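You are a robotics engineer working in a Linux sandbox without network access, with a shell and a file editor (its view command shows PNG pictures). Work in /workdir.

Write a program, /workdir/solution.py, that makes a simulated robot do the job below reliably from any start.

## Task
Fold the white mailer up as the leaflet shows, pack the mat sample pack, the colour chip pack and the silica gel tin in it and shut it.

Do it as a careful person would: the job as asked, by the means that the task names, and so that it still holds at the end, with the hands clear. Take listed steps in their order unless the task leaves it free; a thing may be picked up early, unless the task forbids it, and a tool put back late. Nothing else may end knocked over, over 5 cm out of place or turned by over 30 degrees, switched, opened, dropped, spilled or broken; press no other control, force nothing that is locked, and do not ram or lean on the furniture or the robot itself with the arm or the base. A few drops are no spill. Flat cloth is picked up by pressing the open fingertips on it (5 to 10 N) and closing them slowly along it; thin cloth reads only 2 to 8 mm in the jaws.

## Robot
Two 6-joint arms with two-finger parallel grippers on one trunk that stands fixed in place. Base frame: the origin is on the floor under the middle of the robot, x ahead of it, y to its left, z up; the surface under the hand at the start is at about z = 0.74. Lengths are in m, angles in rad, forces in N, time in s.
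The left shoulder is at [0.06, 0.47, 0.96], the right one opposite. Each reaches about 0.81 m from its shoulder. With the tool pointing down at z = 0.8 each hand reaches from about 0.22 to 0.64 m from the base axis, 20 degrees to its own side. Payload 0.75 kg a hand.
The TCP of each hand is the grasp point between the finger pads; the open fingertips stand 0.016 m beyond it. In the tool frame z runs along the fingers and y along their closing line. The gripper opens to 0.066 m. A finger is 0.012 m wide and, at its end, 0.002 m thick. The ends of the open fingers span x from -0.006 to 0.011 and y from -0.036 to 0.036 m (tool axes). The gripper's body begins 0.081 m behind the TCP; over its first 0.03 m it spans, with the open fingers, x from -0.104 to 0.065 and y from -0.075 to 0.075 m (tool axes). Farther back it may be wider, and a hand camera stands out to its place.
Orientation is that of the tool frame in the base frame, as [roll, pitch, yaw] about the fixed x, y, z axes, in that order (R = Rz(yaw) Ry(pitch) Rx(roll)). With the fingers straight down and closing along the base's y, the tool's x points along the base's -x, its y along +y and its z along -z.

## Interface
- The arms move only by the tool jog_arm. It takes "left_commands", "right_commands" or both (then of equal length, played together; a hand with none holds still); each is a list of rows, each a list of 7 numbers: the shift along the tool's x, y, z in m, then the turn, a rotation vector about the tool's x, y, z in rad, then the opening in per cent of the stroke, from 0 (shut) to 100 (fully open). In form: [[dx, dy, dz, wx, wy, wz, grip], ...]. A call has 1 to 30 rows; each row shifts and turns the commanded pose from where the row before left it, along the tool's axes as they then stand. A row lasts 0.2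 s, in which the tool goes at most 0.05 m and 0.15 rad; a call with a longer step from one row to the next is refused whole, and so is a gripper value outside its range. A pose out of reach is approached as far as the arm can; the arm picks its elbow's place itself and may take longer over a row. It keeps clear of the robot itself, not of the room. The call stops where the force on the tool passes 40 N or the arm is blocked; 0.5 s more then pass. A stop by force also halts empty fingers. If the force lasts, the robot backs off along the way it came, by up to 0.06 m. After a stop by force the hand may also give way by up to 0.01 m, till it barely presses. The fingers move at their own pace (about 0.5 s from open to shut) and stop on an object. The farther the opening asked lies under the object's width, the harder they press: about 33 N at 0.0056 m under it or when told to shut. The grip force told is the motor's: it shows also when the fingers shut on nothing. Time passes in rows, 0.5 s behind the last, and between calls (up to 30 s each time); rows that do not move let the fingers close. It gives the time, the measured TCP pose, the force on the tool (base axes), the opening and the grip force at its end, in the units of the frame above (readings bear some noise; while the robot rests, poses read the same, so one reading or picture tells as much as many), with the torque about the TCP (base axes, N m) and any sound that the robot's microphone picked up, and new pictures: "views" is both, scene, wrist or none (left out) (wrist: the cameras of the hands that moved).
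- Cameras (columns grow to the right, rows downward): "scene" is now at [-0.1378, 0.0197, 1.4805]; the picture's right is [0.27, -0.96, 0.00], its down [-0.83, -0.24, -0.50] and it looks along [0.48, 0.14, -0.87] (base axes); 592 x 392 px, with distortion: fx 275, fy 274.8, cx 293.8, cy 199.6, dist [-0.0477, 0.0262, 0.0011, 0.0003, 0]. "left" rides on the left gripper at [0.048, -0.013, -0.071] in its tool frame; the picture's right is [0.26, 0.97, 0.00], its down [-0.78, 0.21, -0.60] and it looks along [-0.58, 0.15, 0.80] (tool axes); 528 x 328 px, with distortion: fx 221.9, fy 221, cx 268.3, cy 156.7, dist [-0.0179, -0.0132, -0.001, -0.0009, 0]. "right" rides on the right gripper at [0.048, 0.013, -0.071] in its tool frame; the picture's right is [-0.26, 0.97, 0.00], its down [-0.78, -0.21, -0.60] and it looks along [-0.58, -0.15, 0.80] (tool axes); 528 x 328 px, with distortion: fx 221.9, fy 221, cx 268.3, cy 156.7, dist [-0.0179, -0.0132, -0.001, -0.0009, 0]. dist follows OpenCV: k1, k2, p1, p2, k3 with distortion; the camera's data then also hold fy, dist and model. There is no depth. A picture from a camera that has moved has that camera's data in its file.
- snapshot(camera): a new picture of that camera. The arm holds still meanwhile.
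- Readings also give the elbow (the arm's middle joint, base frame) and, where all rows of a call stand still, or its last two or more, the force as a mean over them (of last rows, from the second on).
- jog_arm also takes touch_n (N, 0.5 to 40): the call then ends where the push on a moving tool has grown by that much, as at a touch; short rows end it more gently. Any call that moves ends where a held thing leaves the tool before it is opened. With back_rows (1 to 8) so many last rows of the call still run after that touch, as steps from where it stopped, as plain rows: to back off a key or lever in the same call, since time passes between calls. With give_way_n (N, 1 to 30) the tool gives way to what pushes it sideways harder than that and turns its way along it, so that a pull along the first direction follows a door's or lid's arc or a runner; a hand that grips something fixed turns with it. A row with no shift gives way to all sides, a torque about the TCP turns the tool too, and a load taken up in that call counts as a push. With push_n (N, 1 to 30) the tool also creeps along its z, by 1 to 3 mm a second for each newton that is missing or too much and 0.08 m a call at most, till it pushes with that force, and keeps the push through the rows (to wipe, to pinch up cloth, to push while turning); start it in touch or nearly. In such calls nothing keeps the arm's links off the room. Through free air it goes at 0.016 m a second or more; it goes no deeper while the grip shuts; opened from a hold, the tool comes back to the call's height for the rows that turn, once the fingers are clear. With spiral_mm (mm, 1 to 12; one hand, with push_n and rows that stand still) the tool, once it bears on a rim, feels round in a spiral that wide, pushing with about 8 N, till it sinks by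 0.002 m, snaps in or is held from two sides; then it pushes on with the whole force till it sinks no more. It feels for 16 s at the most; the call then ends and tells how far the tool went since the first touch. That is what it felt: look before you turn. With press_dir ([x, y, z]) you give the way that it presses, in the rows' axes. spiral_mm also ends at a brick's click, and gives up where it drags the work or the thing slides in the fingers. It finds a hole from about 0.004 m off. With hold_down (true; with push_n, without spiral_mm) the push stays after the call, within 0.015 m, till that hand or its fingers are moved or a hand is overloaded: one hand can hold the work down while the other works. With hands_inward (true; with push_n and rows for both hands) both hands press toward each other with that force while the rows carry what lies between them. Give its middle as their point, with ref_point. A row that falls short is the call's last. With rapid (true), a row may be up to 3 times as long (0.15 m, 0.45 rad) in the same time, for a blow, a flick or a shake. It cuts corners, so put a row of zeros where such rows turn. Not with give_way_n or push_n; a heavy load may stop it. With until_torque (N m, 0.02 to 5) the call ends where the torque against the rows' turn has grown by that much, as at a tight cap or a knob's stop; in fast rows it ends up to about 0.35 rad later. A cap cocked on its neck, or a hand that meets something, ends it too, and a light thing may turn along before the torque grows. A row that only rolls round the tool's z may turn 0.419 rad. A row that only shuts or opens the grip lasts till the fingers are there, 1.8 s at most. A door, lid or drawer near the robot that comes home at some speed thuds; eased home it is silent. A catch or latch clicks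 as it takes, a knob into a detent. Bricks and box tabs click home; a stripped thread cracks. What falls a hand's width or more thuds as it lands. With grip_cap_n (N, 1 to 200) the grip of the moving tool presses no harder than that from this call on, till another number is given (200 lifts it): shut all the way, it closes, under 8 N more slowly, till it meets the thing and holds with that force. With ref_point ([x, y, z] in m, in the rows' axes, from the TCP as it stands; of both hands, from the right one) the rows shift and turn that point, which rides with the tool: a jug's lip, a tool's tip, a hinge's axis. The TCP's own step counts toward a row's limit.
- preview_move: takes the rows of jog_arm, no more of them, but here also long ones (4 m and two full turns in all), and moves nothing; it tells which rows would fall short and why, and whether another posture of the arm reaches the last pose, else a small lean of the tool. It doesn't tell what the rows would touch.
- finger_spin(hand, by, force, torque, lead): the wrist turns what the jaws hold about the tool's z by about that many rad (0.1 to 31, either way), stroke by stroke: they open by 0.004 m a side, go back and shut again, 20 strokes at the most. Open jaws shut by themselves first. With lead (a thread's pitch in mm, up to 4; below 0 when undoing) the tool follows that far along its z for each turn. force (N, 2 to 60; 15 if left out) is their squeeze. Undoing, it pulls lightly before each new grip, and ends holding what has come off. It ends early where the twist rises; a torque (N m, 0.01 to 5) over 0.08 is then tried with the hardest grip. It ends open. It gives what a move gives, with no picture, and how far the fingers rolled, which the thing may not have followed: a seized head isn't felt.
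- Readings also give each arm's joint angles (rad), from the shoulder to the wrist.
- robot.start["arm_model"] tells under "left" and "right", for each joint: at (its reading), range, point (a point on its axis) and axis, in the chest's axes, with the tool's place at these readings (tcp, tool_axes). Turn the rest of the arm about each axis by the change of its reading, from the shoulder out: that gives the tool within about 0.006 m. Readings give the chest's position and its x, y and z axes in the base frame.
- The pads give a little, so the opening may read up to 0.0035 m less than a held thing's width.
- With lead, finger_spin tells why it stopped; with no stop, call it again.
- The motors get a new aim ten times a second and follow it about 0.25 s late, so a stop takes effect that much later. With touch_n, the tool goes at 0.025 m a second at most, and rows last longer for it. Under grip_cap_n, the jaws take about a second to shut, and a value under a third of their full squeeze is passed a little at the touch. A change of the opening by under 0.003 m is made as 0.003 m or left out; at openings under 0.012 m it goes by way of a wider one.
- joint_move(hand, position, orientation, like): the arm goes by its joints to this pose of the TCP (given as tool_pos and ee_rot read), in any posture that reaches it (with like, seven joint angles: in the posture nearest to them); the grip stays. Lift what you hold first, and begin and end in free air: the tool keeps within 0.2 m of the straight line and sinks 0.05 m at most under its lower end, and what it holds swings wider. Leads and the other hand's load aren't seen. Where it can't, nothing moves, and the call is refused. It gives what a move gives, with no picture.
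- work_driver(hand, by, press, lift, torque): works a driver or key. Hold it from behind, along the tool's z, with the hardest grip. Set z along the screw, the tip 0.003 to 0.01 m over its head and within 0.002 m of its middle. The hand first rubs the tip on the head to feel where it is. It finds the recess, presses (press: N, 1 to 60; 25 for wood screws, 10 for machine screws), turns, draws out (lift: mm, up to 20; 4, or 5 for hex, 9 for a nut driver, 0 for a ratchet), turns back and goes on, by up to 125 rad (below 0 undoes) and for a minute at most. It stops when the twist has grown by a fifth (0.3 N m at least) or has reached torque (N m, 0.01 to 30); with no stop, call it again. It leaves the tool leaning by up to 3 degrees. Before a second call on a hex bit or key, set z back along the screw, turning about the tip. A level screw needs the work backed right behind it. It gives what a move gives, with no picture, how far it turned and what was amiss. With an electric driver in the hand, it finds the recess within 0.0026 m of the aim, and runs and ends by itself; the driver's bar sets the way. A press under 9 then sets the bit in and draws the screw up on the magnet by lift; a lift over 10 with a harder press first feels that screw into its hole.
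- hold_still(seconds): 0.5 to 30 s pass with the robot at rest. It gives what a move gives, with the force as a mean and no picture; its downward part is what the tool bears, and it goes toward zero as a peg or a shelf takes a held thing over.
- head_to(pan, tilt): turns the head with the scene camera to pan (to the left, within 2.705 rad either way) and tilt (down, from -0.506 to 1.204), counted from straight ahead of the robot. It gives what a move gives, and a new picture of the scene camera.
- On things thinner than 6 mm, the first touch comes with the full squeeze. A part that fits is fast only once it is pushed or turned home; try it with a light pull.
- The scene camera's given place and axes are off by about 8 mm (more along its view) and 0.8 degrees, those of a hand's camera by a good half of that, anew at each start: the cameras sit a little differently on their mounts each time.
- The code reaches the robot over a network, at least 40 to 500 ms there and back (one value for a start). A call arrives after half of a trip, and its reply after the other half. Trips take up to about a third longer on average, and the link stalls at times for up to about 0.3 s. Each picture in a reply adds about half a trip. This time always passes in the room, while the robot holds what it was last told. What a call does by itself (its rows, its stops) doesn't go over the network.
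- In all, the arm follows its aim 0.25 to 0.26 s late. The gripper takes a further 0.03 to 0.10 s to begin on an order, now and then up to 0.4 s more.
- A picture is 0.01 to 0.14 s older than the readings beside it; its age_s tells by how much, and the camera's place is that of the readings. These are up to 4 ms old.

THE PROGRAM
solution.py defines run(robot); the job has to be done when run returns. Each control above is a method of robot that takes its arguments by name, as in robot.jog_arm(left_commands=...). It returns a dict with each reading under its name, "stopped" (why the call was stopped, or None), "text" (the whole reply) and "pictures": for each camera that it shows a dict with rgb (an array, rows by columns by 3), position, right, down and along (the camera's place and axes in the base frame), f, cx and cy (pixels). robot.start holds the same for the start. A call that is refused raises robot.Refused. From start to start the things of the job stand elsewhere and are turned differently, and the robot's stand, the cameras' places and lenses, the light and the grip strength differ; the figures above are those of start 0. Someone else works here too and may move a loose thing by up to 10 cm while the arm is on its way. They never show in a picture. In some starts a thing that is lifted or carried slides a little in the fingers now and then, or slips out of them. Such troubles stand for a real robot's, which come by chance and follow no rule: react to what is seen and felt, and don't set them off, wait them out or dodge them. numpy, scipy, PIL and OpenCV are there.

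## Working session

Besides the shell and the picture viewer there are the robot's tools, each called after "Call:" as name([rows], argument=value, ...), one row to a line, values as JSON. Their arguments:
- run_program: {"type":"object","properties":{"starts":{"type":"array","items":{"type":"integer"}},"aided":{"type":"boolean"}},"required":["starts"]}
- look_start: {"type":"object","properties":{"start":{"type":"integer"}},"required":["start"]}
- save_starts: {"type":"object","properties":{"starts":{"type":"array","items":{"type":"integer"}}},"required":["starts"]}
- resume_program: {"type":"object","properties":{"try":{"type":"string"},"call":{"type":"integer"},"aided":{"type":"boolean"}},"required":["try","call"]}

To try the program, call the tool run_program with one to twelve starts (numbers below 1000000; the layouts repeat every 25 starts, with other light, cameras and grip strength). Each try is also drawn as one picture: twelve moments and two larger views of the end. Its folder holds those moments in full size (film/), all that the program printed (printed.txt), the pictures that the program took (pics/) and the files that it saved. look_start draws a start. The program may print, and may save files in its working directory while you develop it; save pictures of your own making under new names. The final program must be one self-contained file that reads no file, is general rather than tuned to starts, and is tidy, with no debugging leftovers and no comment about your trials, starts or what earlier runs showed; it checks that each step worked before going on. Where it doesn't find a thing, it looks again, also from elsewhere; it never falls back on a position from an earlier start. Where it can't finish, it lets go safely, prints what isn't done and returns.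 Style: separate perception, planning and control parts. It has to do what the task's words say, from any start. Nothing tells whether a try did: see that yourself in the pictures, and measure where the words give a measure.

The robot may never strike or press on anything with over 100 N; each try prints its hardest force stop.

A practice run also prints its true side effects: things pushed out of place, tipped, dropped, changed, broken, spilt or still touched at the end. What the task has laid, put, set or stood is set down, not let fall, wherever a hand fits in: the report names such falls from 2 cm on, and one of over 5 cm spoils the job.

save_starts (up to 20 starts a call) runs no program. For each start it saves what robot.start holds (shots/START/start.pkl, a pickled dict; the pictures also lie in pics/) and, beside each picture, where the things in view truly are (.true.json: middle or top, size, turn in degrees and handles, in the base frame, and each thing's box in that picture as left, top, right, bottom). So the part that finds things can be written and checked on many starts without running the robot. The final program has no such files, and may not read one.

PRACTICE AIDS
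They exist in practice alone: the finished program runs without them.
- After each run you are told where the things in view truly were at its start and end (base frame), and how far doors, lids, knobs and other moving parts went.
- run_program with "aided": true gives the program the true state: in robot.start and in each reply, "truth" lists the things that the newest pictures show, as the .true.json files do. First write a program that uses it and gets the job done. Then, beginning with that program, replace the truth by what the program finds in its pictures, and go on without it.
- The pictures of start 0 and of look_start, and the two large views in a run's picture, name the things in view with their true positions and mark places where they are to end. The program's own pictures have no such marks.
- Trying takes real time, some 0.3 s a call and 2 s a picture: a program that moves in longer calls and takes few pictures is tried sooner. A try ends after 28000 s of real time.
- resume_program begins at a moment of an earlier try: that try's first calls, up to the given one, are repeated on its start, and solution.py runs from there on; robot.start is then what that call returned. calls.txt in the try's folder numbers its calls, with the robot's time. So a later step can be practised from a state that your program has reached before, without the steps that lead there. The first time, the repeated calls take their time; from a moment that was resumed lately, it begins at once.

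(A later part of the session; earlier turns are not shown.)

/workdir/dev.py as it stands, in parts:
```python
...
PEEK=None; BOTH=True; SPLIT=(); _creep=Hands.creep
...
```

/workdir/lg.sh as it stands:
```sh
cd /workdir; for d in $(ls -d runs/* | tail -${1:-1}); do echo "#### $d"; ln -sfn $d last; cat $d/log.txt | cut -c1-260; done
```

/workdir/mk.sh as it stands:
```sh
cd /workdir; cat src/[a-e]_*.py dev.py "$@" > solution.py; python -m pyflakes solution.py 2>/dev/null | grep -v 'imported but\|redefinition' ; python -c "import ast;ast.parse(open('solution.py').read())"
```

```bash
cd /workdir; cat src/c_control.py; cat dev.py
```

```text
# ======================================================================================
# Control
# ======================================================================================

GIVE = np.array([11, 2.6, 2.5, 12, 4, 30]) * 1e-3         # rad by which a joint yields to 1 N m
STICK = np.array([2.2, 3.2, 2.2, 2.4, 2.8, 2.2]) * 1e-3   # rad by which friction holds it back
GRIND = np.array([0, 1.25, 1.1, 0, 0, 0]) * 1e-3          # and how that grows per N m of load


def weight_torques(hand, q):
    _, tool, axes, points = linkage(hand, q)
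    base, elbow, wrist = points[0], points[2], points[3]
    masses = np.array([0.79, 0.32, 0.41, 0.115, 0.65])
    centres = np.array([base + 0.72 * (elbow - base), elbow + 0.35 * (wrist - elbow),
                        elbow + 0.85 * (wrist - elbow), wrist + 0.047 * tool[:, 2],
                        wrist + 0.1 * tool[:, 2] - 0.015 * tool[:, 0]])
    moments = np.cross(centres[None] - points[:, None], -9.81 * UP) * masses[None, :, None]
    return np.sum(np.einsum('jmk,jk->jm', moments, axes) * np.triu(np.ones((6, 5)), -1), 1)


class Goal:
    """Where the fingertips are to be, how far apart (None: as they are), and how they push."""

    def __init__(self, tip, axes, opening=None, push=(0.0, 0.0, 0.0)):
        self.tip, self.axes = np.array(tip, float), axes
        self.opening, self.push = opening, np.array(push, float)

    def but(self, shift=(0.0, 0.0, 0.0), **changes):
        values = dict(tip=self.tip + shift, axes=self.axes, opening=self.opening, push=self.push)
        return Goal(**(values | changes))


class Arm:
    """One arm's state, and the commands that make up for its sag, friction and offsets."""

    def __init__(self, hand, calibration):
        self.hand, self.calibration = hand, calibration
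        self.goal = self.command = self.aim = None
        self.drag, self.effort, self.trim, self.bend = np.zeros(6), np.zeros(6), np.zeros(6), 1

    def read(self, reply):
        self.tcp = np.array(reply[self.hand + '_tool_pos'], float)
        self.tool = Rotation.from_euler('xyz', reply[self.hand + '_ee_rot']).as_matrix()
        self.opening, self.force = reply[self.hand + '_opening'], np.array(reply[self.hand + '_contact_force'])
        self.torque = np.array(reply[self.hand + '_torque'])
        coarse = np.delete(reply[self.hand + '_joint angles'], 2)
        fine = inverse(self.hand, self.tcp, self.tool, np.copysign(1, coarse[4]))
        self.q = fine if fine is not None and np.abs(fine - coarse).max() < 0.012 else coarse

    @property
    def joints(self):
        return self.q + self.calibration.offsets[self.hand]

    @property
    def pose(self):
        """The fingertips' measured place and the tool's axes."""
        tcp, axes = forward(self.hand, self.joints)
        return tcp + axes @ TIP, axes

    def start_over(self):
        """After a stop the commanded pose is the measured one."""
        self.command, self.aim = (self.tcp, self.tool), self.joints
        self.goal = Goal(*self.pose, self.goal.opening)

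    def seat(self, picture):
        """The camera's given pose in the tool frame."""
        place, axes = given_pose(picture)
        return self.tool.T @ (place - self.tcp), self.tool.T @ axes

    def solve(self, goal):
        q = posture(self.hand, goal.tip, goal.axes, self.bend)
        if q is None:
            raise Trouble(f'the {self.hand} hand does not reach {np.round(goal.tip, 3)}')
        return q

    def order(self, q, push):
        """The joint command that brings the arm from its last aim to rest at q, pushing so."""
        tcp, tool, axes, points = linkage(self.hand, q)
        effort = np.cross(axes, tcp + tool @ TIP - points) @ push
        load = weight_torques(self.hand, q) - effort
        self.drag = np.clip(self.drag + (q - self.aim + GIVE * (effort - self.effort)) / 0.002, -1, 1)
        self.aim, self.effort = q, effort
        return (q - self.calibration.offsets[self.hand] + self.trim - GIVE * load
                + self.drag * (STICK + GRIND * np.abs(load)))

    def row_to(self, goal):
        """The jog row to a near goal. What exceeds a row's limits is left to the next one."""
        place, axes = forward(self.hand, self.order(self.solve(goal), goal.push))
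        shift, twist = self.command[1].T @ (place - self.command[0]), turn_of(self.command[1].T @ axes)
        share = min(1.0, 0.049 / (np.linalg.norm(shift) + 1e-9), 0.148 / (np.linalg.norm(twist) + 1e-9))
        shift, twist = shift * share, twist * share
        self.command = self.command[0] + self.command[1] @ shift, self.command[1] @ turn(twist)
        self.goal = goal
        return [*map(float, shift), *map(float, twist), float(np.clip(100 * goal.opening / STROKE, 0, 100))]


def between(start, end, share):
    return Goal(start.tip + share * (end.tip - start.tip),
                start.axes @ turn(share * turn_of(start.axes.T @ end.axes)),
                end.opening, start.push + share * (end.push - start.push))


class Refusal(Trouble):
    """The robot did not take a call, and nothing has moved."""


class Slip(Trouble):
    """What the jaws were closed on has given way or left them."""


class Hands:
    """Moves the two arms in true coordinates and takes the pictures."""

    def __init__(self, robot):
        self.robot, self.calibration = robot, Calibration()
        self.arms = {hand: Arm(hand, self.calibration) for hand in SIDE}
        self.clicks = 0
        self.take(robot.start)

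    def take(self, reply):
        if 'left_tool_pos' in reply:
            for arm in self.arms.values():
                arm.read(reply)
        self.clicks += reply.get('text', '').count('click')
        return reply

    def call(self, control, **arguments):
        try:
            return self.take(getattr(self.robot, control)(**arguments))
        except self.robot.Refused as refusal:
            raise Refusal(f'{control} was refused: {refusal}') from None

    def jump(self, hand, goal, bend):
        """Go through free air by the joints. This also makes the commanded pose known."""
        arm = self.arms[hand]
        arm.aim, arm.trim, arm.bend = arm.joints, np.zeros(6), bend
        q = arm.order(arm.solve(goal), goal.push)
        place, axes = forward(hand, q)
        reply = self.call('joint_move', hand=hand, position=place.tolist(), like=np.insert(q, 2, 0.0).tolist(),
                          orientation=Rotation.from_matrix(axes).as_euler('xyz').tolist())
        arm.command, arm.goal = (place, axes), goal.but(opening=arm.goal.opening if arm.goal else STROKE)
        self.check(reply, [hand])

    def check(self, reply, moved):
        if reply['stopped'] or 'approached as far' in reply['text']:
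            for hand in SIDE:
                if hand in moved or hand + ' hand' in (reply['stopped'] or ''):
                    self.arms[hand].start_over()
            kind = Slip if 'left the tool' in (reply['stopped'] or '') else Trouble
            raise kind(f'a move ended early: {reply["stopped"] or "out of reach"}')

    def move(self, paths, pace=0.025, **options):
        """Follow lists of goals on straight lines, both hands in step; pace is in metres a row."""
        last = {hand: self.arms[hand].goal for hand in paths}
        steps = {hand: [] for hand in paths}
        for index in range(max(map(len, paths.values()))):
            ends = {hand: path[min(index, len(path) - 1)] for hand, path in paths.items()}
            ends = {hand: end.but(opening=last[hand].opening) if end.opening is None else end
                    for hand, end in ends.items()}
            length = max(max(np.linalg.norm(end.tip - last[hand].tip) / pace,
                             np.linalg.norm(turn_of(last[hand].axes.T @ end.axes)) / min(0.11, 8 * pace),
                             np.linalg.norm(end.push - last[hand].push) / 4) for hand, end in ends.items())
            for hand, end in ends.items():
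                steps[hand] += [between(last[hand], end, share) for share in spaced(0, 1, 1 / max(length, 1))]
            last = ends
        for hand, goals in steps.items():
            postures = [self.arms[hand].aim] + [self.arms[hand].solve(goal) for goal in goals]
            if np.abs(np.diff(postures, axis=0)).max() > 0.9:
                raise Trouble(f'the {hand} wrist would have to turn over')
        rows = {hand: [self.arms[hand].row_to(goal) for goal in goals] for hand, goals in steps.items()}
        for first in range(0, len(next(iter(rows.values()))), 30):
            reply = self.call('jog_arm', **{hand + '_commands': rows[hand][first:first + 30] for hand in rows},
                              **options)
            self.check(reply, rows)

    def go(self, hand, *goals, **options):
        self.move({hand: list(goals)}, **options)

    def creep(self, hand, *goals, pace=0.008):
        """Go to near goals one by one, so that the arm and the card come to rest at each."""
        for goal in goals:
            self.persist(hand, goal, pace=pace)

    def work(self, hand, *goals, **options):
        """Go to goals and stay at each for a moment, so that the jaws get there too."""
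        for goal in goals:
            self.persist(hand, goal, goal, goal, **options)

    def persist(self, hand, *goals, **options):
        """Go to goals, also if the card gives way between the jaws."""
        for _ in range(3):
            with suppress(Slip):
                return self.go(hand, *goals, **options)

    def settle(self, hand, within=1.0 * MM):
        """In free air, trim the joints' commands until the fingertips rest at their goal."""
        arm = self.arms[hand]
        for _ in range(3):
            if np.linalg.norm(arm.pose[0] - arm.goal.tip) < within:
                break
            arm.trim = arm.trim + 0.8 * np.clip(arm.aim - arm.joints, -0.015, 0.015)
            self.go(hand, arm.goal)

    def wait(self, seconds):
        self.call('hold_still', seconds=seconds)

    def picture(self, camera):
        return self.call('snapshot', camera=camera)['pictures'][camera]

    def look(self, hand):
        arm, picture = self.arms[hand], self.picture(hand)
        return self.calibration.view(hand, picture, arm.q, arm.seat(picture))

    def look_from_head(self, pan, tilt):
        return View(self.call('head_to', pan=pan, tilt=tilt)['pictures']['scene'])


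# ---------------------------------------------------------------- development harness
import pickle, os, time, traceback
np.set_printoptions(precision=1, suppress=True, linewidth=220)
_f = open('log.txt', 'w'); RESUME=None; STOP=None; EXP=None; MAXFAIL=3; TRACE=(); ONLY=None; STEPS=999; DONE=[]
def log(*a): print(*a, file=_f, flush=True)
TN={'front wall':'front','back wall':'back','lid':'lid','tuck flap':'tuck'}
for _w,_m in (('left','-'),('right','+')):
    for _a,_b in (('outer wall','outer'),('wall top','top'),('inner wall','inner'),('front ear','front ear'),('back ear','back ear'),('lid wing','wing')): TN[f'{_w} {_a}']=_b+_m
def short(k): return k.replace('front ear','FE').replace('back ear','BE').replace('outer','o').replace('inner','i').replace('top','t').replace('wing','w').replace('front','F').replace('back','B')
class Proxy:
    def __init__(s,robot,n=0): s.robot=robot; s.n=n; s.start=robot.start; s.Refused=robot.Refused; s.last=robot.start; s.F={}; s.P={}; s.said={}; s.step=''; s.note(robot.start)
    fresh=()
    def note(s,r):
        if r.get('truth'): s.fresh={TN.get(t['name'][13:]) for t in r['truth']}
        for t in r.get('truth') or []:
            if t['name'][13:] in TN and 'now' in t: s.F[TN[t['name'][13:]]]=t['now']
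            elif t['name']=='white mailer' or t['name'] in PACK_SIZES:
                p=np.r_[np.array(t['centre'])*1000,t['yaw'],t['tilt']]; s.P[t['name']]=p; o=s.said.setdefault(t['name'],p)
                if np.abs(p-o)[:2].max()>7 and not (s.step.startswith(('slide','find')) if t['name']=='white mailer' else t['name'] in s.step and 'find' not in s.step and min(a.pose[0][2] for a in J.work.arms.values())<.762 or p[2]>760 or o[2]>760): log('   MOVED',s.n,t['name'][:6],o,'->',p)
                if np.abs(p-o)[:2].max()>7: s.said[t['name']]=p
    quiet=False
    def __getattr__(s,name):
        def f(**k):
            try: r=getattr(s.robot,name)(**k)
            except s.Refused as e: s.n+=1; log('   refused',s.n,name,str(e)[:150]); raise
            s.n+=1; s.last=r; s.note(r)
            ex=[l[:170] for l in r['text'].split('\n') if l and not l.startswith(('clock','left_','right_','chest','head','left joints','right joints','stops so'))]
            if ex and name!='snapshot': log('   !',s.n,*ex)
            if name=='jog_arm' and not s.quiet and not SPLIT and any(t in s.step for t in TRACE):
                f_=sys._getframe(1)
                while f_.f_code.co_name in ('call','move','go','work','settle','bear_down','both'): f_=f_.f_back
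                log('    .',s.n,f'{f_.f_code.co_name}:{f_.f_lineno}',*[err(h,r) for h in SIDE if h+'_commands' in k],*([s.P[n].astype(int) for n in PACK_SIZES if n in s.step and n in s.P] or [tru(ONLY)]))
            return r
        return f
import sys
def tru(only=None):
    P=J.work.hands.robot; b=P.P.get('white mailer'); return ('' if b is None else f"[{b[0]:.0f},{b[1]:.0f},{b[3]:.0f},t{b[4]:.0f}] ")+' '.join(sorted(f"{short(k)}{'=' if k in P.fresh or not only else '~'}{v:.0f}" for k,v in P.F.items() if abs(v)>2.5 and (only is None or k.startswith(only)) and not (k[-1] in '+-' and k[0]!='w' and (1 if k[-1]=='+' else -1) in J.work.locked)))
def err(h,r=None):
    a=J.work.arms[h]
    if r: a.read(r)
    p,R=a.pose; A=(J.work.box or BENCH).axes; return f"{h[0]} e{np.round(A.T@(p-a.goal.tip)*1000).astype(int)} F{np.round(A.T@a.force).astype(int)} o{a.opening*1000:.1f} g{J.work.hands.robot.last.get(h+'_grasp_force')}".replace('  ',' ').replace('[ ','[')
def flat(o):
    if isinstance(o,Counter): return o
    if isinstance(o,dict): return {k:flat(v) for k,v in o.items()}
    if type(o) in (list,tuple): return type(o)(flat(v) for v in o)
    if type(o).__name__=='View': return ('VIEW',o.picture,o.place,o.axes,o.doubt)
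    if type(o).__name__ in ('Goal','Mailer','Pack'): return ('OBJ',type(o).__name__,flat(o.__dict__))
    return o
def unflat(o):
    if isinstance(o,Counter): return o
    if isinstance(o,dict): return {k:unflat(v) for k,v in o.items()}
    if type(o) is tuple and len(o)==5 and isinstance(o[0],str) and o[0]=='VIEW': return View(*o[1:])
    if type(o) is tuple and len(o)==3 and isinstance(o[0],str) and o[0]=='OBJ':
        x=object.__new__(globals()[o[1]]); x.__dict__.update(unflat(o[2])); return x
    if type(o) in (list,tuple): return type(o)(unflat(v) for v in o)
    return o
def mark():
    W=J.work; P=W.hands.robot
    pickle.dump(flat(dict(n=P.n,F=P.F,P=P.P,tries=J.tries,work={k:v for k,v in W.__dict__.items() if k not in('hands','arms')},cal=W.hands.calibration.__dict__,arms={h:{k:v for k,v in a.__dict__.items() if k!='calibration'} for h,a in W.arms.items()})),open(f'mark{P.n}.pkl','wb'))
def diff(b):
    P=J.work.hands.robot; t=P.P.get('white mailer')
    return ('' if t is None else f"d({b.x*1000-t[0]:.0f},{b.y*1000-t[1]:.0f},{np.degrees(wrap(b.yaw-np.radians(t[3]))):.0f}) ")+' '.join(f"{short(k)}:{v:.0f}" for k,v in b.folds.items() if (abs(P.F[k]-v)>4.5 and k[0]!='t' or abs(P.F[k]-v)>9 if k in P.F else abs(v)>2.5 and not P.F))
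class Stop(Exception): pass
_attempt=Job.attempt
def attempt(s,name,step):
    P=s.work.hands.robot; P.step=name; n=P.n; t=time.time(); mark()
    DONE.append(name)
    if STOP and STOP in name or s.tries[name]>=MAXFAIL+3*name.startswith(('find the mailer','slide','start')) or s.work.lost and len(DONE)>1 and 'find the mailer' in DONE[-2]  or len(DONE)>STEPS: log('stop before',name,n); raise Stop
    def wrapped():
        try: step()
        except Trouble as e:
            tb=[f for f in traceback.extract_tb(e.__traceback__) if f.name not in('wrapped','go','move','check','call')]; log('   TROUBLE',P.n,str(e)[:120],*[f'{f.name}:{f.lineno}' for f in tb],*[err(h) for h in SIDE if s.work.arms[h].goal],tru()); raise
    _attempt(s,name,wrapped); W=s.work
    x=''
    for k in PACK_SIZES:
        if k in name and k in P.P: x=f'true{P.P[k].astype(int)}'+(f' d({W.packs[k].x*1000-P.P[k][0]:.0f},{W.packs[k].y*1000-P.P[k][1]:.0f},{(np.degrees(W.packs[k].yaw)-P.P[k][3]+90)%180-90:.0f})' if k in W.packs else '')
    if 'calib' in name: x=f'foot {np.interp([-.08,0,.08],W.bounds[:,1],W.bounds[:,0])*1000} {[k[0] for k in W.packs]} {[len(q) for q in W.hands.calibration.series]}'
    log(f'{n} {name.replace("the ","")} {time.time()-t:.0f}s:',x,*([tru(),'|',diff(W.box) if W.box else '',*SH] if not x or 'calib' in name else [])); SH.clear()
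Job.attempt=attempt
SH=[]; _track=track
def track(views,shapes,fixed):
    f=_track(views,shapes,fixed); P=J.work.hands.robot; SH.append(f'{f.agreeing}/{f.expected}')
    pickle.dump(flat(dict(views=views,shapes=shapes,fixed=fixed,F=P.F,P=P.P,step=P.step,got=f.mailer)),open(f'survey{P.n}.pkl','wb')); return f
PEEK=None; BOTH=True; SPLIT=(); _creep=Hands.creep
def creep(s,hand,*goals,**o):
    if sys._getframe(1).f_code.co_name in SPLIT and any(t in s.robot.step for t in TRACE):
        if PEEK: s.picture(PEEK)
        for g in goals:
            _creep(s,hand,g,**o); log('    -',s.robot.n,np.round(J.work.box.local(g.tip)).astype(int),err(hand),*([err(OTHER[hand])] if BOTH else []),tru(ONLY))
    else: _creep(s,hand,*goals,**o)
Hands.creep=creep
_fib=find_in_box
def find_in_box(view,box,name,floor,under):
    p=_fib(view,box,name,floor,under); P=J.work.hands.robot; t=P.P.get(name)
    pickle.dump(flat(dict(view=view,box=box,name=name,floor=floor,P=P.P,under=list(under))),open(f'inbox{P.n}.pkl','wb'))
    log('   inbox',P.n,name[:5],p and (box.local(p.origin).astype(int),int(np.degrees(p.yaw-box.yaw))),'true',t is not None and (box.local(t[:3]*MM).astype(int),int((t[3]-np.degrees(box.yaw)+90)%180-90),t[4])); return p
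def run(robot):
    global J
    t0=time.time(); P=Proxy(robot); J=Job(P); W=J.work
    if RESUME:
        opts=[unflat(pickle.load(open(f'/workdir/runs/{r}/mark{n}.pkl','rb'))) for r,n in (RESUME if isinstance(RESUME,list) else [RESUME])]
        s=min(opts,key=lambda s:sum(np.linalg.norm(s['arms'][h]['tcp']-W.arms[h].tcp) for h in SIDE if 'left_tool_pos' in robot.start)+1e-3*sum(np.abs(s['P'][k]-P.P[k]).sum() for k in P.P if k in s['P'])+1e-3*sum(abs(s['F'][k]-P.F[k]) for k in P.F if k in s['F'])); P.n=s['n']; P.F=s['F']|P.F; P.P=s['P']|P.P; W.__dict__.update(s['work']); W.packed=W.packed if isinstance(W.packed,dict) else {k:Pack(k,W.box.x,W.box.y,W.box.yaw) for k in W.packed}; W.hands.calibration.__dict__.update(s['cal']); J.tries=Counter({k:v for k,v in s['tries'].items() if k.startswith(('square','press','raise the front','raise the back'))})
        for h,a in W.arms.items(): a.__dict__.update(s['arms'][h])
    try:
        log('END',EXP(W) if EXP else J.do()); W.park(); W.hands.wait(20); W.hands.picture('scene'); log('final',tru(),*[P.P.get(k) for k in PACK_SIZES])
    except Stop: pass
    except Exception: log(traceback.format_exc()[-900:])
    log('calls',P.n,'time',round(time.time()-t0),'cpu',round(time.process_time()))
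```

```bash
cd /workdir; grep -n "^def \|^class \|^[A-Z_]* =" src/d_planning.py; sed -n '/^def on_tuck/,/^def gripping/p' src/d_planning.py; sed -n '/^PANELS/,/^class Mailer/p' src/a_geometry.py
```

```text
7:def parked(hand):
11:def choose_bend(hand, goals):
25:def hand_cloud(hand, tip, axes, opening):
29:LEAN = 0.25         # the leaflet leans back by at least this part of the height
32:def leaflet_cloud(bounds):
37:class Travel:
101:def viewpoint(hand, target, swing, elevation, roll, distance):
116:def finger_ends(axes, opening, sides=(1, -1)):
122:def finger_toward(axes, direction):
127:def touching(point, normal, axes, opening=0.0, sides=(1, -1)):
134:def pressing(point, axes, opening=0.0):
142:STARTED = 10                    # the fold from which a fingertip gets under a flap
143:PROPPED = 24                    # the back wall's fold from which the lid is clear of the table
144:OVERBENT = 151                  # the fold from which a wall springs back to upright
145:CREASE_STRENGTH = 1.15          # N m for each metre of crease while it gives
146:CREASE_LENGTH = {'front': 189, 'back': 189, 'lid': 175, 'tuck': 165, 'front ear': 57, 'back ear': 57,
150:def crease_torque(name):
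154:def resting(fold):
159:def outer_normal(shape, name):
163:def push_on(shape, name, point, crease):
171:def on_face(shape, name, place, axes, opening=0.0, sides=(1, -1)):
187:def pinching(foot, outward, upright, tilt, span):
193:def blend(*keys, step=7.0):
200:def sided(box, s, azimuth, elevation, roll, lean=0.0):
205:class Stroke:
233:def stretch(keys, start, end, step=7.0):
239:def flap_stroke(box, s, crease, name, keys, start, end, away, squeeze=0.0):
253:def front_stroke(box, start, end, x, s=1):
259:def back_stroke(box, start, end, s=1):
267:def back_press(box, start):
280:def ear_stroke(box, wall, s):
289:def side_names(s):
293:def raising_stroke(box, s):
307:def rolling_stroke(box, s):
332:def holding(shape, name, place, heading, flip, opening=0.0, tilt=0.0):
341:def on_lid(box, fold, opening=0.0):
346:def on_wing(box, s, lid, wing, opening=0.0):
351:def on_tuck(box, lid, tuck, opening=0.0):
355:def tucked(box):
361:def over_corner(shape, on_flap, hover, slack):
373:def shutting_goals(box):
389:def gripping(pack, half_turns, lean):
395:def grip_room(travel, goal):
403:def plan_carry(travel, pack, target, steepest):
415:def plan_drag(travel, pack):
428:def work_area(poses):
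434:def crowds(pack, other):
440:def parking_places(pack, hand, others, area):
452:BENCH = Mailer(0.415, 0.0, -np.pi / 2)      # where the mailer is worked on: lid away from the robot
453:NEAREST = 0.365                             # no nearer than this can its front flap be pinched
454:BALANCE = np.array([0.0, 70.0, 0.0])        # the blank is turned about this place
457:def leaflet_gap(mailer, bounds):
463:def kept_back(mailer, bounds, gap=15 * MM):
468:def bench_for(box, bounds, gap):
475:def slide_poses(box, target, bounds):
485:def lies_flat(box, place):
492:def plan_slide(poses):
518:def on_wall(box, s, height, opening=0.0):
def on_tuck(box, lid, tuck, opening=0.0):
    return holding(box.folded({'lid': lid, 'tuck': tuck}), 'tuck', (68, 245), 192, -1, opening)


def tucked(box):
    """Whether the tuck flap's edge is down behind the front wall."""
    _, y, z = box.local(box.at([0, PANELS['tuck'].outline[:, 1].max(), 0], 'tuck'))
    return z < 52 and (y > -60 or box.folds['lid'] > 78)


def over_corner(shape, on_flap, hover, slack):
    """A goal with one fingertip on the tuck flap and the other on the lid, astride the crease between them."""
    crease, slant = PANELS['tuck'].pivot[1], np.radians(20)
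    flap, lid = shape.at([10, crease + on_flap, -slack], 'tuck'), shape.at([10, crease - 24, -hover], 'lid')
    across = unit(flap - lid)
    square = np.cross(across, shape.axes[:, 0])
    square *= -np.sign(square[2])
    along = turn(-across * slant) @ square
    return Goal((flap + lid) / 2 - square * 5.5 * MM * np.sin(slant),
                np.column_stack([np.cross(across, along), across, along]), np.linalg.norm(flap - lid))


def shutting_goals(box):
    """Curl the tuck flap in with one finger while the other brings the lid down, then guide it home."""
    lid, tuck, goals = box.folds['lid'], box.folds['tuck'], []
    for _, *folds, on_flap, hover, slack, inward, downward in blend(
            (0, lid, tuck, 38, 5, 0, 0, 0), (30, lid + 6, max(tuck, 80), 37, 4, 0, 3, 0),
            (55, max(lid + 7, 52), 105, 34, 1, 0, 5, 1), (66, max(lid + 8, 57), 117, 32, 0, 0, 5.5, 2),
            (76, 67, 114, 31, 0, 0, 5, 3), (80, 70, 105, 27, 0, 6, 2, 5), (84, 72, 103, 25, 0, 15, 0, 6),
            (100, 88, 92, 25, 0, 20, 0, 7), step=4):
        shape = box.folded(dict(zip(('lid', 'tuck'), folds)))
        push = -inward * outer_normal(shape, 'tuck') - downward * outer_normal(shape, 'lid')
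        goals.append(over_corner(shape, on_flap, hover, slack).but(push=push))
    return goals


# ----------------------------------------------------------------------- carrying a pack

def gripping(pack, half_turns, lean):
PANELS = cut_blank()


class Mailer:
```

```bash
cd /workdir; cat > exp.py <<'E'
RESUME=[('105_start7',1160)]; STEPS=1; TRACE=('shut the lid',); SPLIT=('shut_lid',); BOTH=True; PEEK='scene'; ONLY=('lid','tuck')
E
sh mk.sh exp.py; grep -n "" runs/105_start7/log.txt | tail -22 | cut -c1-250; sed -n '/^def cut_blank/,/^PANELS/p' src/a_geometry.py
```

```text
44:   inbox 1075 silic (array([ 3,  2, 35]), 0) true (array([ 1,  3, 43]), 1, np.float64(0.0))
45:1051 pack silica gel tin 14s: true[425  -1 783  91   0]
46:1075 set lid upright 38s:  [421,-1,-90,t0] B=90 F=89 w+=6 | d(-0,-5,-1) i-:93 520/914
47:   MOVED 1117 white  [415.   6. 742. -90.   0.] -> [420.  -2. 742. -90.   0.]
48:1104 turn wings in 42s:  [420,2,-89,t0] B=90 F=90 lid=38 w+=87 w-=87 | d(-0,-5,-1) i-:93 519/987
49:1132 bend tuck flap 39s:  [420,1,-89,t0] B=91 F=90 lid=40 tuck=53 w+=88 w-=88 | d(-3,-4,-1) i-:93 611/883
50:   ! 1189 stopped in row 2 (right hand): the held thing left the tool; the commanded pose is now the measured one
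51:   MOVED 1190 white  [420.  -2. 742. -90.   0.] -> [431.  -1. 741. -87.   0.]
52:   MOVED 1191 white  [431.  -1. 741. -87.   0.] -> [439.   0. 741. -87.   0.]
53:1160 shut lid 55s:  [439,1,-90,t0] B=91 F=90 lid=57 tuck=60 w+=88 w-=88 | d(-1,-5,-1) i-:93 405/584
54:   MOVED 1246 white  [439.   0. 741. -87.   0.] -> [450.  -4. 741. -83.   0.]
55:   MOVED 1246 mat sa [440.   0. 751. -87.   0.] -> [451.  -4. 751. -83.   0.]
56:1214 shut lid 52s:  [450,-5,-83,t0] B=91 F=91 lid=64 tuck=54 w+=88 w-=88 | d(-0,-5,-1) w+:93 i-:93 428/581
57:   MOVED 1287 white  [450.  -4. 741. -83.   0.] -> [460.  -8. 741. -78.   0.]
58:   MOVED 1287 mat sa [451.  -4. 751. -83.   0.] -> [461.  -8. 751. -78.   0.]
59:   MOVED 1304 white  [460.  -8. 741. -78.   0.] -> [468.  -9. 741. -74.   0.]
60:1263 shut lid 50s:  [468,-9,-74,t0] B=91 F=91 lid=64 tuck=53 w+=88 w-=88 | d(-1,-6,-1) i-:93 423/566
61:   TROUBLE 1318 the right hand does not reach all the way shut_lid:2342 approach:1642 travel:1624 l e[0 0 0] F[0 2 19] o65.8 g0.1 r e[0 0 0] F[0 2 0] o66.0 g0.0 [468,-10,-74,t0] B=91 F=91 lid=64 tuck=53 w+=88 w-=89
62:1312 shut lid 7s:  [468,-10,-74,t0] B=91 F=91 lid=64 tuck=53 w+=88 w-=88 | d(-1,-5,-1) i-:93
63:1322 find mailer again 6s:  [468,-10,-74,t0] B=91 F=91 lid=64 tuck=53 w+=88 w-=88 | d(0,-5,-1) i-:93 509/719
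64:stop before shut the lid 1330
65:calls 1330 time 1311 cpu 181
def cut_blank():
    """The panels by name, parents first. A name ends in + or - for the side of X."""
    def both_sides(half):
        return half + [(-x, y) for x, y in reversed(half)]

    def band(x0, x1, y0, y1):
        return [(x0, -y0), (x1, -y1), (x1, y1), (x0, y0)]

    panels = {
        'base': Panel(None, 0, (0, 1), both_sides([(98, -52.5), (98, 52.5)])),
        'front': Panel('base', 52.5, (0, -1), both_sides([(94.5, -52.5), (94.5, -112.7)])),
        'back': Panel('base', 52.5, (0, 1), both_sides([(94.5, 52.5), (94.5, 113.5)])),
        'lid': Panel('back', 113.5, (0, 1), both_sides([(87.3, 113.5), (87.3, 214.8)])),
        'tuck': Panel('lid', 214.8, (0, 1), both_sides([(82.4, 214.8), (82.4, 246), (79.5, 257),
                                                        (71.4, 265), (60.4, 268)])),
    }
    ear = [(94.7, 54.5), (140, 55.5), (142.7, 58), (142.7, 95.7), (117.5, 110), (94.7, 111.3)]
    wing = [(87.3, 115.5), (100, 118.5), (112, 127.5), (125, 141), (138.5, 158.5), (138, 189.5), (87.3, 207.3)]
    for mark, s in (('+', 1), ('-', -1)):
        for name, parent, crease, outline in (
                ('front ear', 'front', 94.7, [(x, -y) for x, y in ear]),
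                ('back ear', 'back', 94.7, ear),
                ('wing', 'lid', 87.3, wing),
                ('outer', 'base', 98.2, band(98.2, 159.4, 53.8, 53.8)),
                ('top', 'outer' + mark, 159.4, band(159.4, 166.2, 49.7, 49.5)),
                ('inner', 'top' + mark, 166.2, band(166.2, 224.7, 49.5, 47))):
            panels[name + mark] = Panel(parent, crease, (s, 0), [(s * x, y) for x, y in outline])
    return panels


PANELS = cut_blank()
```

Call:
resume_program(try="105_start7", call=1160, aided=true)

```text
start 7: the program ran to its end; ended at 2153 s after 55 calls; force stops 1, the hardest at 40 N; side effects: none; picture: runs/111_start7/film.png
truly, at the start (base frame, m): white mailer middle [0.354, 0.041, 0.741], turned -92.0 degrees; mat sample pack middle [0.621, -0.254, 0.748], turned 118.0 degrees; white mailer inside top [0.358, 0.041, 0.743], turned -92.0 degrees; colour chip pack middle [0.417, 0.331, 0.748], turned -97.0 degrees; silica gel tin middle [0.554, 0.305, 0.748], turned -56.0 degrees; white mailer left inner wall middle [0.36, 0.237, 0.741], turned to 0.0 degrees (shut 90.0, open 0.0); white mailer right front ear middle [0.269, -0.075, 0.741], turned to -0.0 degrees (shut 90.0, open 0.0); white mailer right outer wall middle [0.351, -0.088, 0.741], turned to -0.0 degrees (shut 90.0, open 0.0); white mailer left wall top middle [0.359, 0.204, 0.741], turned to 0.0 degrees (shut 90.0, open 0.0); white mailer right wall top middle [0.35, -0.122, 0.741], turned to 0.0 degrees (shut 90.0, open 0.0); white mailer right inner wall middle [0.349, -0.155, 0.741], turned to 0.0 degrees (shut 90.0, open 0.0); white mailer front wall middle [0.272, 0.043, 0.741], turned to -0.0 degrees (shut 90.0, open 0.0);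 white mailer left back ear middle [0.439, 0.156, 0.741], turned to 0.0 degrees (shut 90.0, open 0.0); white mailer left outer wall middle [0.358, 0.17, 0.741], turned to -0.0 degrees (shut 90.0, open 0.0); white mailer left lid wing middle [0.522, 0.145, 0.741], turned to 0.0 degrees (shut 90.0, open 0.0); white mailer right back ear middle [0.433, -0.079, 0.741], turned to 0.0 degrees (shut 90.0, open 0.0)
truly, at the end (base frame, m): white mailer middle [0.441, 0.0, 0.741], turned -91.0 degrees; mat sample pack middle [0.441, -0.001, 0.751], turned -91.0 degrees; white mailer inside top [0.445, 0.0, 0.743], turned -91.0 degrees; colour chip pack middle [0.441, -0.003, 0.767], turned 89.0 degrees; silica gel tin middle [0.443, -0.004, 0.783], turned 90.0 degrees; white mailer tuck flap middle [0.383, 0.0, 0.845], turned to 59.6 degrees (shut 90.0, open 0.0); white mailer left lid wing middle [0.439, 0.087, 0.811], turned to 88.2 degrees (shut 90.0, open 0.0); white mailer left wall top middle [0.442, 0.095, 0.803], turned to 81.4 degrees (shut 90.0, open 0.0); white mailer right lid wing middle [0.436, -0.088, 0.811], turned to 88.2 degrees (shut 90.0, open 0.0); white mailer left outer wall middle [0.443, 0.098, 0.772], turned to 89.6 degrees (shut 90.0, open 0.0); white mailer right wall top middle [0.44, -0.096, 0.803], turned to 87.7 degrees (shut 90.0, open 0.0); white mailer right front ear middle [0.41, -0.095, 0.771], turned to 89.5 degrees (shut 90.0, open 0.0); white mailer front wall middle [0.389, 0.0, 0.772], turned to 89.6 degrees (shut 90.0, open 0.0); white mailer lid middle [0.45, 0.0, 0.83], turned to 55.9 degrees (shut 90.0, open 0.0); white mailer right outer wall middle [0.44, -0.099, 0.772], turned to 89.5 degrees (shut 90.0, open 0.0); white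 mailer back wall middle [0.493, -0.001, 0.772], turned to 91.2 degrees (shut 90.0, open 0.0)
truly, parts that move: white mailer left inner wall turns from 90 (shut) to 0 (open) degrees: 0 at the start, 0 to 111.5 on the way, 97.9 at the end; white mailer right front ear turns from 90 (shut) to 0 (open) degrees: -0 at the start, -21 to 138.4 on the way, 89.5 at the end; white mailer right outer wall turns from 90 (shut) to 0 (open) degrees: -0 at the start, -0.2 to 90.4 on the way, 89.5 at the end; white mailer left wall top turns from 90 (shut) to 0 (open) degrees: 0 at the start, -0.1 to 92.1 on the way, 81.4 at the end; white mailer right wall top turns from 90 (shut) to 0 (open) degrees: 0 at the start, 0 to 98.3 on the way, 87.7 at the end; white mailer right inner wall turns from 90 (shut) to 0 (open) degrees: 0 at the start, 0 to 105.6 on the way, 91.6 at the end; white mailer front wall turns from 90 (shut) to 0 (open) degrees: -0 at the start, -0 to 143.9 on the way, 89.6 at the end; white mailer left back ear turns from 90 (shut) to 0 (open) degrees: 0 at the start, -36.3 to 135.5 on the way, 89.5 at the end
```

```bash
cd /workdir; sh lg.sh 1
```

```text
#### runs/111_start7
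    - 1175 [ 10 -24 131] r e[0 1 1] F[-6 5 0] o60.0 g0.1 l e[0 0 0] F[-2 2 20] o65.8 g0.0 [420,1,-89,t0] lid=39 tuck=60
    - 1176 [ 10 -25 129] r e[0 2 2] F[-5 6 0] o60.0 g0.0 l e[0 0 0] F[-1 2 21] o65.8 g0.0 [420,1,-89,t0] lid=40 tuck=64
    - 1177 [ 10 -25 126] r e[0 2 2] F[-5 6 2] o57.0 g0.4 l e[0 0 0] F[-2 3 21] o65.8 g0.1 [420,1,-89,t0] lid=40 tuck=67
    - 1178 [ 10 -26 124] r e[0 1 1] F[-4 4 1] o57.0 g0.6 l e[0 0 0] F[-2 3 20] o65.8 g0.1 [420,1,-89,t0] lid=42 tuck=69
    - 1179 [ 10 -26 122] r e[0 1 1] F[-5 4 1] o57.0 g0.6 l e[0 0 0] F[-2 3 20] o65.8 g0.0 [420,1,-89,t0] lid=43 tuck=71
    - 1180 [ 10 -27 120] r e[0 1 1] F[-5 2 1] o54.0 g0.5 l e[0 0 0] F[-2 2 20] o65.8 g0.1 [420,1,-89,t0] lid=44 tuck=74
    - 1181 [ 10 -27 118] r e[0 2 1] F[-4 3 1] o54.2 g0.7 l e[0 0 0] F[-1 2 20] o65.8 g0.0 [420,1,-89,t0] lid=44 tuck=79
    - 1182 [ 10 -27 116] r e[0 2 1] F[-4 2 1] o54.2 g0.4 l e[0 -1 0] F[-2 3 20] o65.8 g0.1 [420,1,-89,t0] lid=45 tuck=81
    - 1183 [ 10 -27 114] r e[0 1 1] F[-5 2 1] o51.5 g0.5 l e[0 -1 0] F[-2 1 20] o65.8 g0.0 [420,1,-89,t0] lid=46 tuck=84
    - 1184 [ 10 -27 112] r e[0 1 1] F[-5 2 3] o48.5 g0.8 l e[0 -1 0] F[-3 3 21] o65.8 g0.1 [420,1,-89,t0] lid=46 tuck=88
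    - 1185 [ 10 -27 111] r e[0 2 1] F[-3 2 2] o48.8 g1.0 l e[0 -1 0] F[-3 0 20] o65.8 g0.0 [420,1,-89,t0] lid=47 tuck=90
    - 1186 [ 10 -27 109] r e[1 2 1] F[-3 1 2] o46.0 g0.8 l e[0 0 0] F[-3 0 20] o65.8 g0.0 [420,1,-89,t0] lid=47 tuck=96
    - 1187 [ 10 -27 107] r e[1 4 1] F[-4 0 2] o43.0 g0.6 l e[0 0 0] F[-3 1 20] o65.8 g0.1 [420,1,-89,t0] lid=48 tuck=101
    - 1188 [ 10 -26 106] r e[1 3 2] F[-4 0 1] o43.0 g0.9 l e[0 0 0] F[-3 0 19] o65.8 g0.0 [420,1,-89,t0] lid=49 tuck=102
   ! 1189 stopped in row 2 (right hand): the held thing left the tool; the commanded pose is now the measured one
   MOVED 1190 white  [420.   1. 741. -89.   0.] -> [429.  -2. 741. -87.   0.]
   MOVED 1190 mat sa [422.   1. 751. -89.   0.] -> [431.  -2. 751. -87.   0.]
    - 1190 [ 10 -26 104] r e[3 10 5] F[0 -1 2] o39.8 g1.8 l e[1 0 0] F[1 2 1] o66.0 g0.0 [429,-2,-87,t0] lid=49 tuck=101
   MOVED 1191 white  [429.  -2. 741. -87.   0.] -> [437.  -1. 741. -88.   0.]
    - 1191 [ 10 -26 102] r e[2 12 8] F[-1 0 2] o36.7 g1.0 l e[1 0 0] F[2 1 0] o66.0 g0.0 [437,-1,-88,t0] lid=51 tuck=95
   MOVED 1192 mat sa [431.  -2. 751. -87.   0.] -> [439.  -1. 751. -88.   0.]
    - 1192 [ 10 -26  99] r e[1 12 10] F[-1 -1 2] o34.0 g0.4 l e[0 0 0] F[1 1 0] o66.0 g0.2 [438,-1,-88,t0] lid=52 tuck=96
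    - 1193 [ 10 -26  97] r e[-1 13 15] F[0 -1 3] o33.8 g0.0 l e[0 0 0] F[1 1 1] o66.0 g0.2 [443,0,-89,t0] lid=52 tuck=88
    - 1194 [ 10 -28  92] r e[-1 13 17] F[1 -1 4] o33.8 g0.2 l e[0 0 0] F[1 1 0] o66.0 g0.0 [444,0,-89,t0] lid=54 tuck=88
    - 1195 [ 10 -30  88] r e[-1 13 17] F[1 0 3] o33.8 g0.1 l e[0 0 0] F[1 2 1] o66.0 g0.0 [444,1,-89,t0] lid=57 tuck=87
    - 1196 [ 10 -32  83] r e[-2 13 17] F[-1 0 3] o34.0 g0.5 l e[0 0 0] F[1 1 0] o66.0 g0.2 [444,1,-89,t0] lid=60 tuck=86
    - 1197 [ 10 -38  81] r e[-2 7 9] F[0 0 -1] o38.2 g0.8 l e[0 0 0] F[0 0 0] o66.0 g0.1 [444,0,-89,t0] lid=67 tuck=62
    - 1198 [ 10 -43  80] r e[-2 3 9] F[3 -1 2] o45.5 g1.0 l e[0 0 0] F[0 0 0] o66.0 g0.1 [441,0,-91,t0] lid=69 tuck=60
    - 1199 [ 10 -45  74] r e[-5 4 12] F[-1 2 4] o48.8 g0.9 l e[0 0 -1] F[1 1 1] o66.0 g0.0 [441,0,-91,t0] lid=69 tuck=60
    - 1200 [ 10 -47  67] r e[-6 5 13] F[0 0 4] o48.5 g0.7 l e[0 0 -1] F[1 0 0] o66.0 g0.1 [441,0,-91,t0] lid=73 tuck=60
    - 1201 [ 10 -48  61] r e[-6 5 13] F[0 1 3] o51.7 g1.0 l e[0 0 -1] F[1 0 0] o66.0 g0.1 [441,0,-91,t0] lid=75 tuck=60
    - 1202 [ 10 -49  55] r e[-6 5 13] F[-1 0 4] o51.7 g0.6 l e[0 -1 -1] F[0 0 0] o66.0 g0.0 [441,0,-91,t0] lid=79 tuck=60
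1160 shut lid 56s:  [441,0,-91,t0] B=91 F=90 lid=56 tuck=60 w+=88 w-=88 | d(-3,-4,-1) i-:93 408/573
stop before shut the lid 1215
calls 1215 time 56 cpu 6
```

```bash
cd /workdir; grep -h "TROUBLE" runs/{08,09,10}*/log.txt | grep -i "ended early" | sed 's/the commanded pose.*measured one//' | cut -c1-330 | tail -24; grep -h "^   ! " runs/{08,09,10}*/log.txt | sed 's/^   ! [0-9]* //; s/[0-9.]\+/N/g' | sort | uniq -c | sort -rn | head -20
```

```text
   TROUBLE 655 a move ended early: out of reach roll_side:2073 reach:1959 l e[0 0 0] F[1 -2 17] o65.5 g0.1 r e[0 0 0] F[0 -1 1] o43.7 g0.1 [256,-99,-63,t91] B=91 BE+=80 BE-=80 F=88 FE+=75 FE-=76 i+=64 i-=18 o+=10 t+=53 w+=6
   TROUBLE 673 a move ended early: stopped (left hand): the held thing left the tool;  put_in:1873 travel:1576 jump:979 l e[0 0 0] F[2 5 0] o20.2 g0.0 r e[1 -1 -1] F[-1 1 0] o58.1 g0.0 [420,1,-88,t0] B=89 F=89 lid=-36 w+=6
   TROUBLE 668 a move ended early: stopped in row 3 (left hand): the held thing left the tool; the commanded pose is now the measured o put_in:1875 pick_up:1809 l e[0 0 0] F[0 -1 0] o8.9 g0.1 r e[1 -1 -1] F[1 0 0] o58.1 g0.0 [420,2,-88,t0] B=89 F=89 lid=-36 w+=6
   TROUBLE 241 a move ended early: stopped in row 17 (left hand): the force on the tool passed its limit at 40 N (the readings are from raise_front:2011 overbend:1979 l e[0 0 0] F[1 1 0] o0.0 g0.1 r e[0 0 0] F[-2 1 2] o37.0 g0.1 [427,5,-82,t0] B=40 F=140 FE+=-9 FE-=-9 i+=16 i-=16 w+=5
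   TROUBLE 740 a move ended early: stopped (right hand): the held thing left the tool;  put_in:1927 set_aside:1910 carry:1876 travel:1608 jump:998 l e[0 -2 0] F[0 -1 -1] o66.0 g0.1 r e[0 0 0] F[-2 1 -2] o33.4 g0.0 [437,89,-94,t0] B=89 F=89 lid=-34 w+=6
   TROUBLE 1029 a move ended early: stopped in row 3 (left hand): the held thing left the tool; the commanded pose is now the measured o put_in:1928 pick_up:1861 l e[0 0 0] F[-1 -3 1] o0.0 g0.1 r e[0 -2 -1] F[-1 0 1] o65.8 g0.0 [417,-48,-89,t0] B=89 F=89 lid=-34 w+=6
   TROUBLE 276 a move ended early: stopped in row 7 (left hand): the force on the tool passed its limit at 40 N (the readings are from  raise_front:2126 overbend:2093 l e[0 0 0] F[-1 -1 4] o0.4 g1.3 r e[0 0 0] F[4 -3 0] o54.1 g0.2 [427,-6,-88,t3] B=36 F=27 i+=15 i-=16 w+=4
   TROUBLE 322 a move ended early: stopped in row 7 (left hand): the force on the tool passed its limit at 40 N (the readings are from  raise_front:2126 overbend:2093 l e[0 0 0] F[-1 -1 4] o0.4 g1.6 r e[0 0 0] F[3 -2 0] o52.1 g0.6 [432,-4,-86,t3] B=36 F=28 i+=15 i-=16 w+=4
   TROUBLE 585 a move ended early: stopped in row 8 (right hand): the force on the tool passed its limit at 40 N (the readings are from roll_side:2202 l e[-4 2 0] F[-1 -2 4] o65.5 g0.1 r e[0 0 0] F[-4 3 2] o40.6 g16.0 [427,6,-87,t0] B=86 BE+=88 BE-=82 F=86 FE+=124 FE-=85 i+=73 i-=16 o+=78 t+=44 w+=6
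   TROUBLE 614 a move ended early: stopped in row 4 (right hand): the held thing left the tool; the commanded pose is now the measured  roll_side:2205 l e[0 0 0] F[0 0 0] o66.1 g0.0 r e[0 0 0] F[-1 1 3] o26.2 g0.2 [431,13,-86,t0] B=85 BE+=89 BE-=82 F=85 FE+=89 FE-=85 i+=93 i-=16 o+=89 t+=71 w+=4
   TROUBLE 749 a move ended early: stopped in row 10 (left hand): the force on the tool passed its limit at 40 N (the readings are from roll_side:2202 l e[0 0 0] F[4 3 -1] o34.3 g0.2 r e[1 1 0] F[2 -1 7] o64.8 g0.0 [418,-1,-91,t0] B=88 BE-=109 F=90 FE-=89 i-=77 o-=86 t-=45 w+=4
   TROUBLE 602 a move ended early: stopped in row 19 (right hand): the held thing left the tool; the commanded pose is now the measured roll_side:2202 l e[0 0 0] F[2 0 5] o65.8 g0.0 r e[0 0 0] F[-2 1 0] o21.7 g18.3 [394,17,-98,t0] B=86 BE+=88 BE-=81 F=87 FE+=88 FE-=78 i+=112 i-=16 lid=4 o+=77 t+=8 w+=8
   TROUBLE 219 a move ended early: stopped in row 7 (left hand): the force on the tool passed its limit at 40 N (the readings are from  raise_front:2126 overbend:2093 l e[0 0 0] F[-1 1 4] o10.1 g0.1 r e[0 0 0] F[3 -3 -1] o54.2 g0.2 [419,6,-87,t3] B=41 F=28 i+=16 i-=16 w+=7
   TROUBLE 279 a move ended early: stopped in row 17 (left hand): the force on the tool passed its limit at 40 N (the readings are from raise_front:2126 overbend:2093 l e[0 0 0] F[0 1 1] o0.0 g0.0 r e[0 0 0] F[-2 0 3] o38.6 g0.0 [429,3,-87,t0] B=39 F=139 FE+=-9 FE-=-9 i+=17 i-=16 w+=6
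   TROUBLE 337 a move ended early: stopped in row 14 (left hand): the force on the tool passed its limit at 40 N (the readings are from raise_front:2126 overbend:2093 l e[0 0 0] F[1 0 1] o0.0 g0.0 r e[0 0 0] F[0 0 4] o37.7 g0.0 [433,3,-87,t0] B=38 F=142 FE+=-15 FE-=-15 i+=17 i-=16 w+=6
   TROUBLE 51 a move ended early: stopped in row 8 (right hand): the held thing left the tool; the commanded pose is now the measured  set_aside:1916 carry:1883 l e[0 -1 -1] F[0 1 1] o66.0 g0.0 r e[0 0 0] F[0 -1 0] o0.0 g23.9 [374,20,-101,t0] 
   TROUBLE 1204 a move ended early: stopped in row 2 (right hand): the held thing left the tool; the commanded pose is now the measured  shut_lid:2329 creep:2577 creep:1038 l e[0 0 0] F[-1 -1 0] o66.0 g0.0 r e[0 0 0] F[3 -2 1] o36.9 g3.4 [418,-2,-92,t0] B=91 F=90 lid=56 tuck=106 w+=88 w-=88
   TROUBLE 1236 a move ended early: stopped in row 5 (left hand): the force on the tool passed its limit at 40 N (the readings are from  prop_back:2114 hold:1646 l e[0 0 0] F[3 1 0] o0.0 g0.2 r e[4 0 1] F[1 -2 0] o65.5 g0.0 [460,-62,-89,t0] B=87 F=89 lid=36 tuck=63 w+=85 w-=86
   TROUBLE 237 a move ended early: stopped in row 1 (left hand): the force on the tool passed its limit at 40 N (the readings are from  raise_front:2132 overbend:2099 creep:2577 creep:1038 l e[0 0 0] F[0 0 4] o0.8 g1.5 r e[0 0 0] F[3 -1 -2] o59.3 g0.8 [424,0,-89,t2] B=38 F=25 i+=16 i-=17 w+=6
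   TROUBLE 333 a move ended early: stopped in row 1 (left hand): the force on the tool passed its limit at 40 N (the readings are from  raise_front:2132 overbend:2099 creep:2577 creep:1038 l e[0 0 0] F[0 1 0] o0.0 g0.0 r e[0 0 0] F[0 0 4] o36.9 g0.0 [422,1,-86,t0] B=38 F=140 FE+=-9 FE-=-9 i+=16 i-=16 w+=6
   TROUBLE 403 a move ended early: stopped in row 1 (left hand): the force on the tool passed its limit at 40 N (the readings are from  raise_front:2132 overbend:2099 creep:2577 creep:1038 l e[0 0 0] F[-1 0 0] o0.0 g0.0 r e[0 0 0] F[0 0 4] o36.9 g0.1 [426,2,-87,t0] B=38 F=143 FE+=-18 FE-=-18 i+=16 i-=16 w+=6
   TROUBLE 921 a move ended early: stopped in row 1 (left hand): the held thing left the tool; the commanded pose is now the measured o roll_side:2212 l e[0 0 0] F[2 1 1] o28.1 g0.4 r e[0 0 0] F[0 -1 5] o65.4 g0.1 [415,-5,-89,t0] B=88 BE+=84 BE-=89 F=85 FE+=85 FE-=89 i+=16 i-=105 o-=88 t-=53 w+=5
   TROUBLE 78 a move ended early: stopped in row 18 (left hand): the force on the tool passed its limit at 40 N (the readings are from slide:2014 l e[0 0 0] F[0 1 5] o0.0 g0.1 r e[0 0 0] F[0 0 2] o0.0 g25.5 [368,-26,-74,t0] 
   TROUBLE 347 a move ended early: stopped in row 1 (left hand): the force on the tool passed its limit at 40 N (the readings are from  raise_front:2146 overbend:2113 creep:2604 creep:1039 persist:1050 l e[0 0 0] F[0 1 2] o0.3 g0.8 r e[0 0 0] F[3 -3 -1] o61.2 g0.7 [423,11,-88,t1] B=39 F=31 i+=16 i-=16 w+=6
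     30 heard: click, click
     14 stopped in row N (left hand): the force on the tool passed its limit at N N (the readings are from after the stop); the commanded pose is now the measured one
      8 stopped in row N (right hand): the held thing left the tool; the commanded pose is now the measured one
      4 stopped in row N (left hand): the held thing left the tool; the commanded pose is now the measured one
      3 stopped in row N (right hand): the force on the tool passed its limit at N N (the readings are from after the stop); the commanded pose is now the measured one
      1 stopped (left hand): the held thing left the tool; the commanded pose is now the measured one
      1 right hand out of reach, approached as far as the arm can: row N (row N: the arm would meet the robot's body; short by N m and N rad)
      1 heard: thud stopped (right hand): the held thing left the tool; the commanded pose is now the measured one
```

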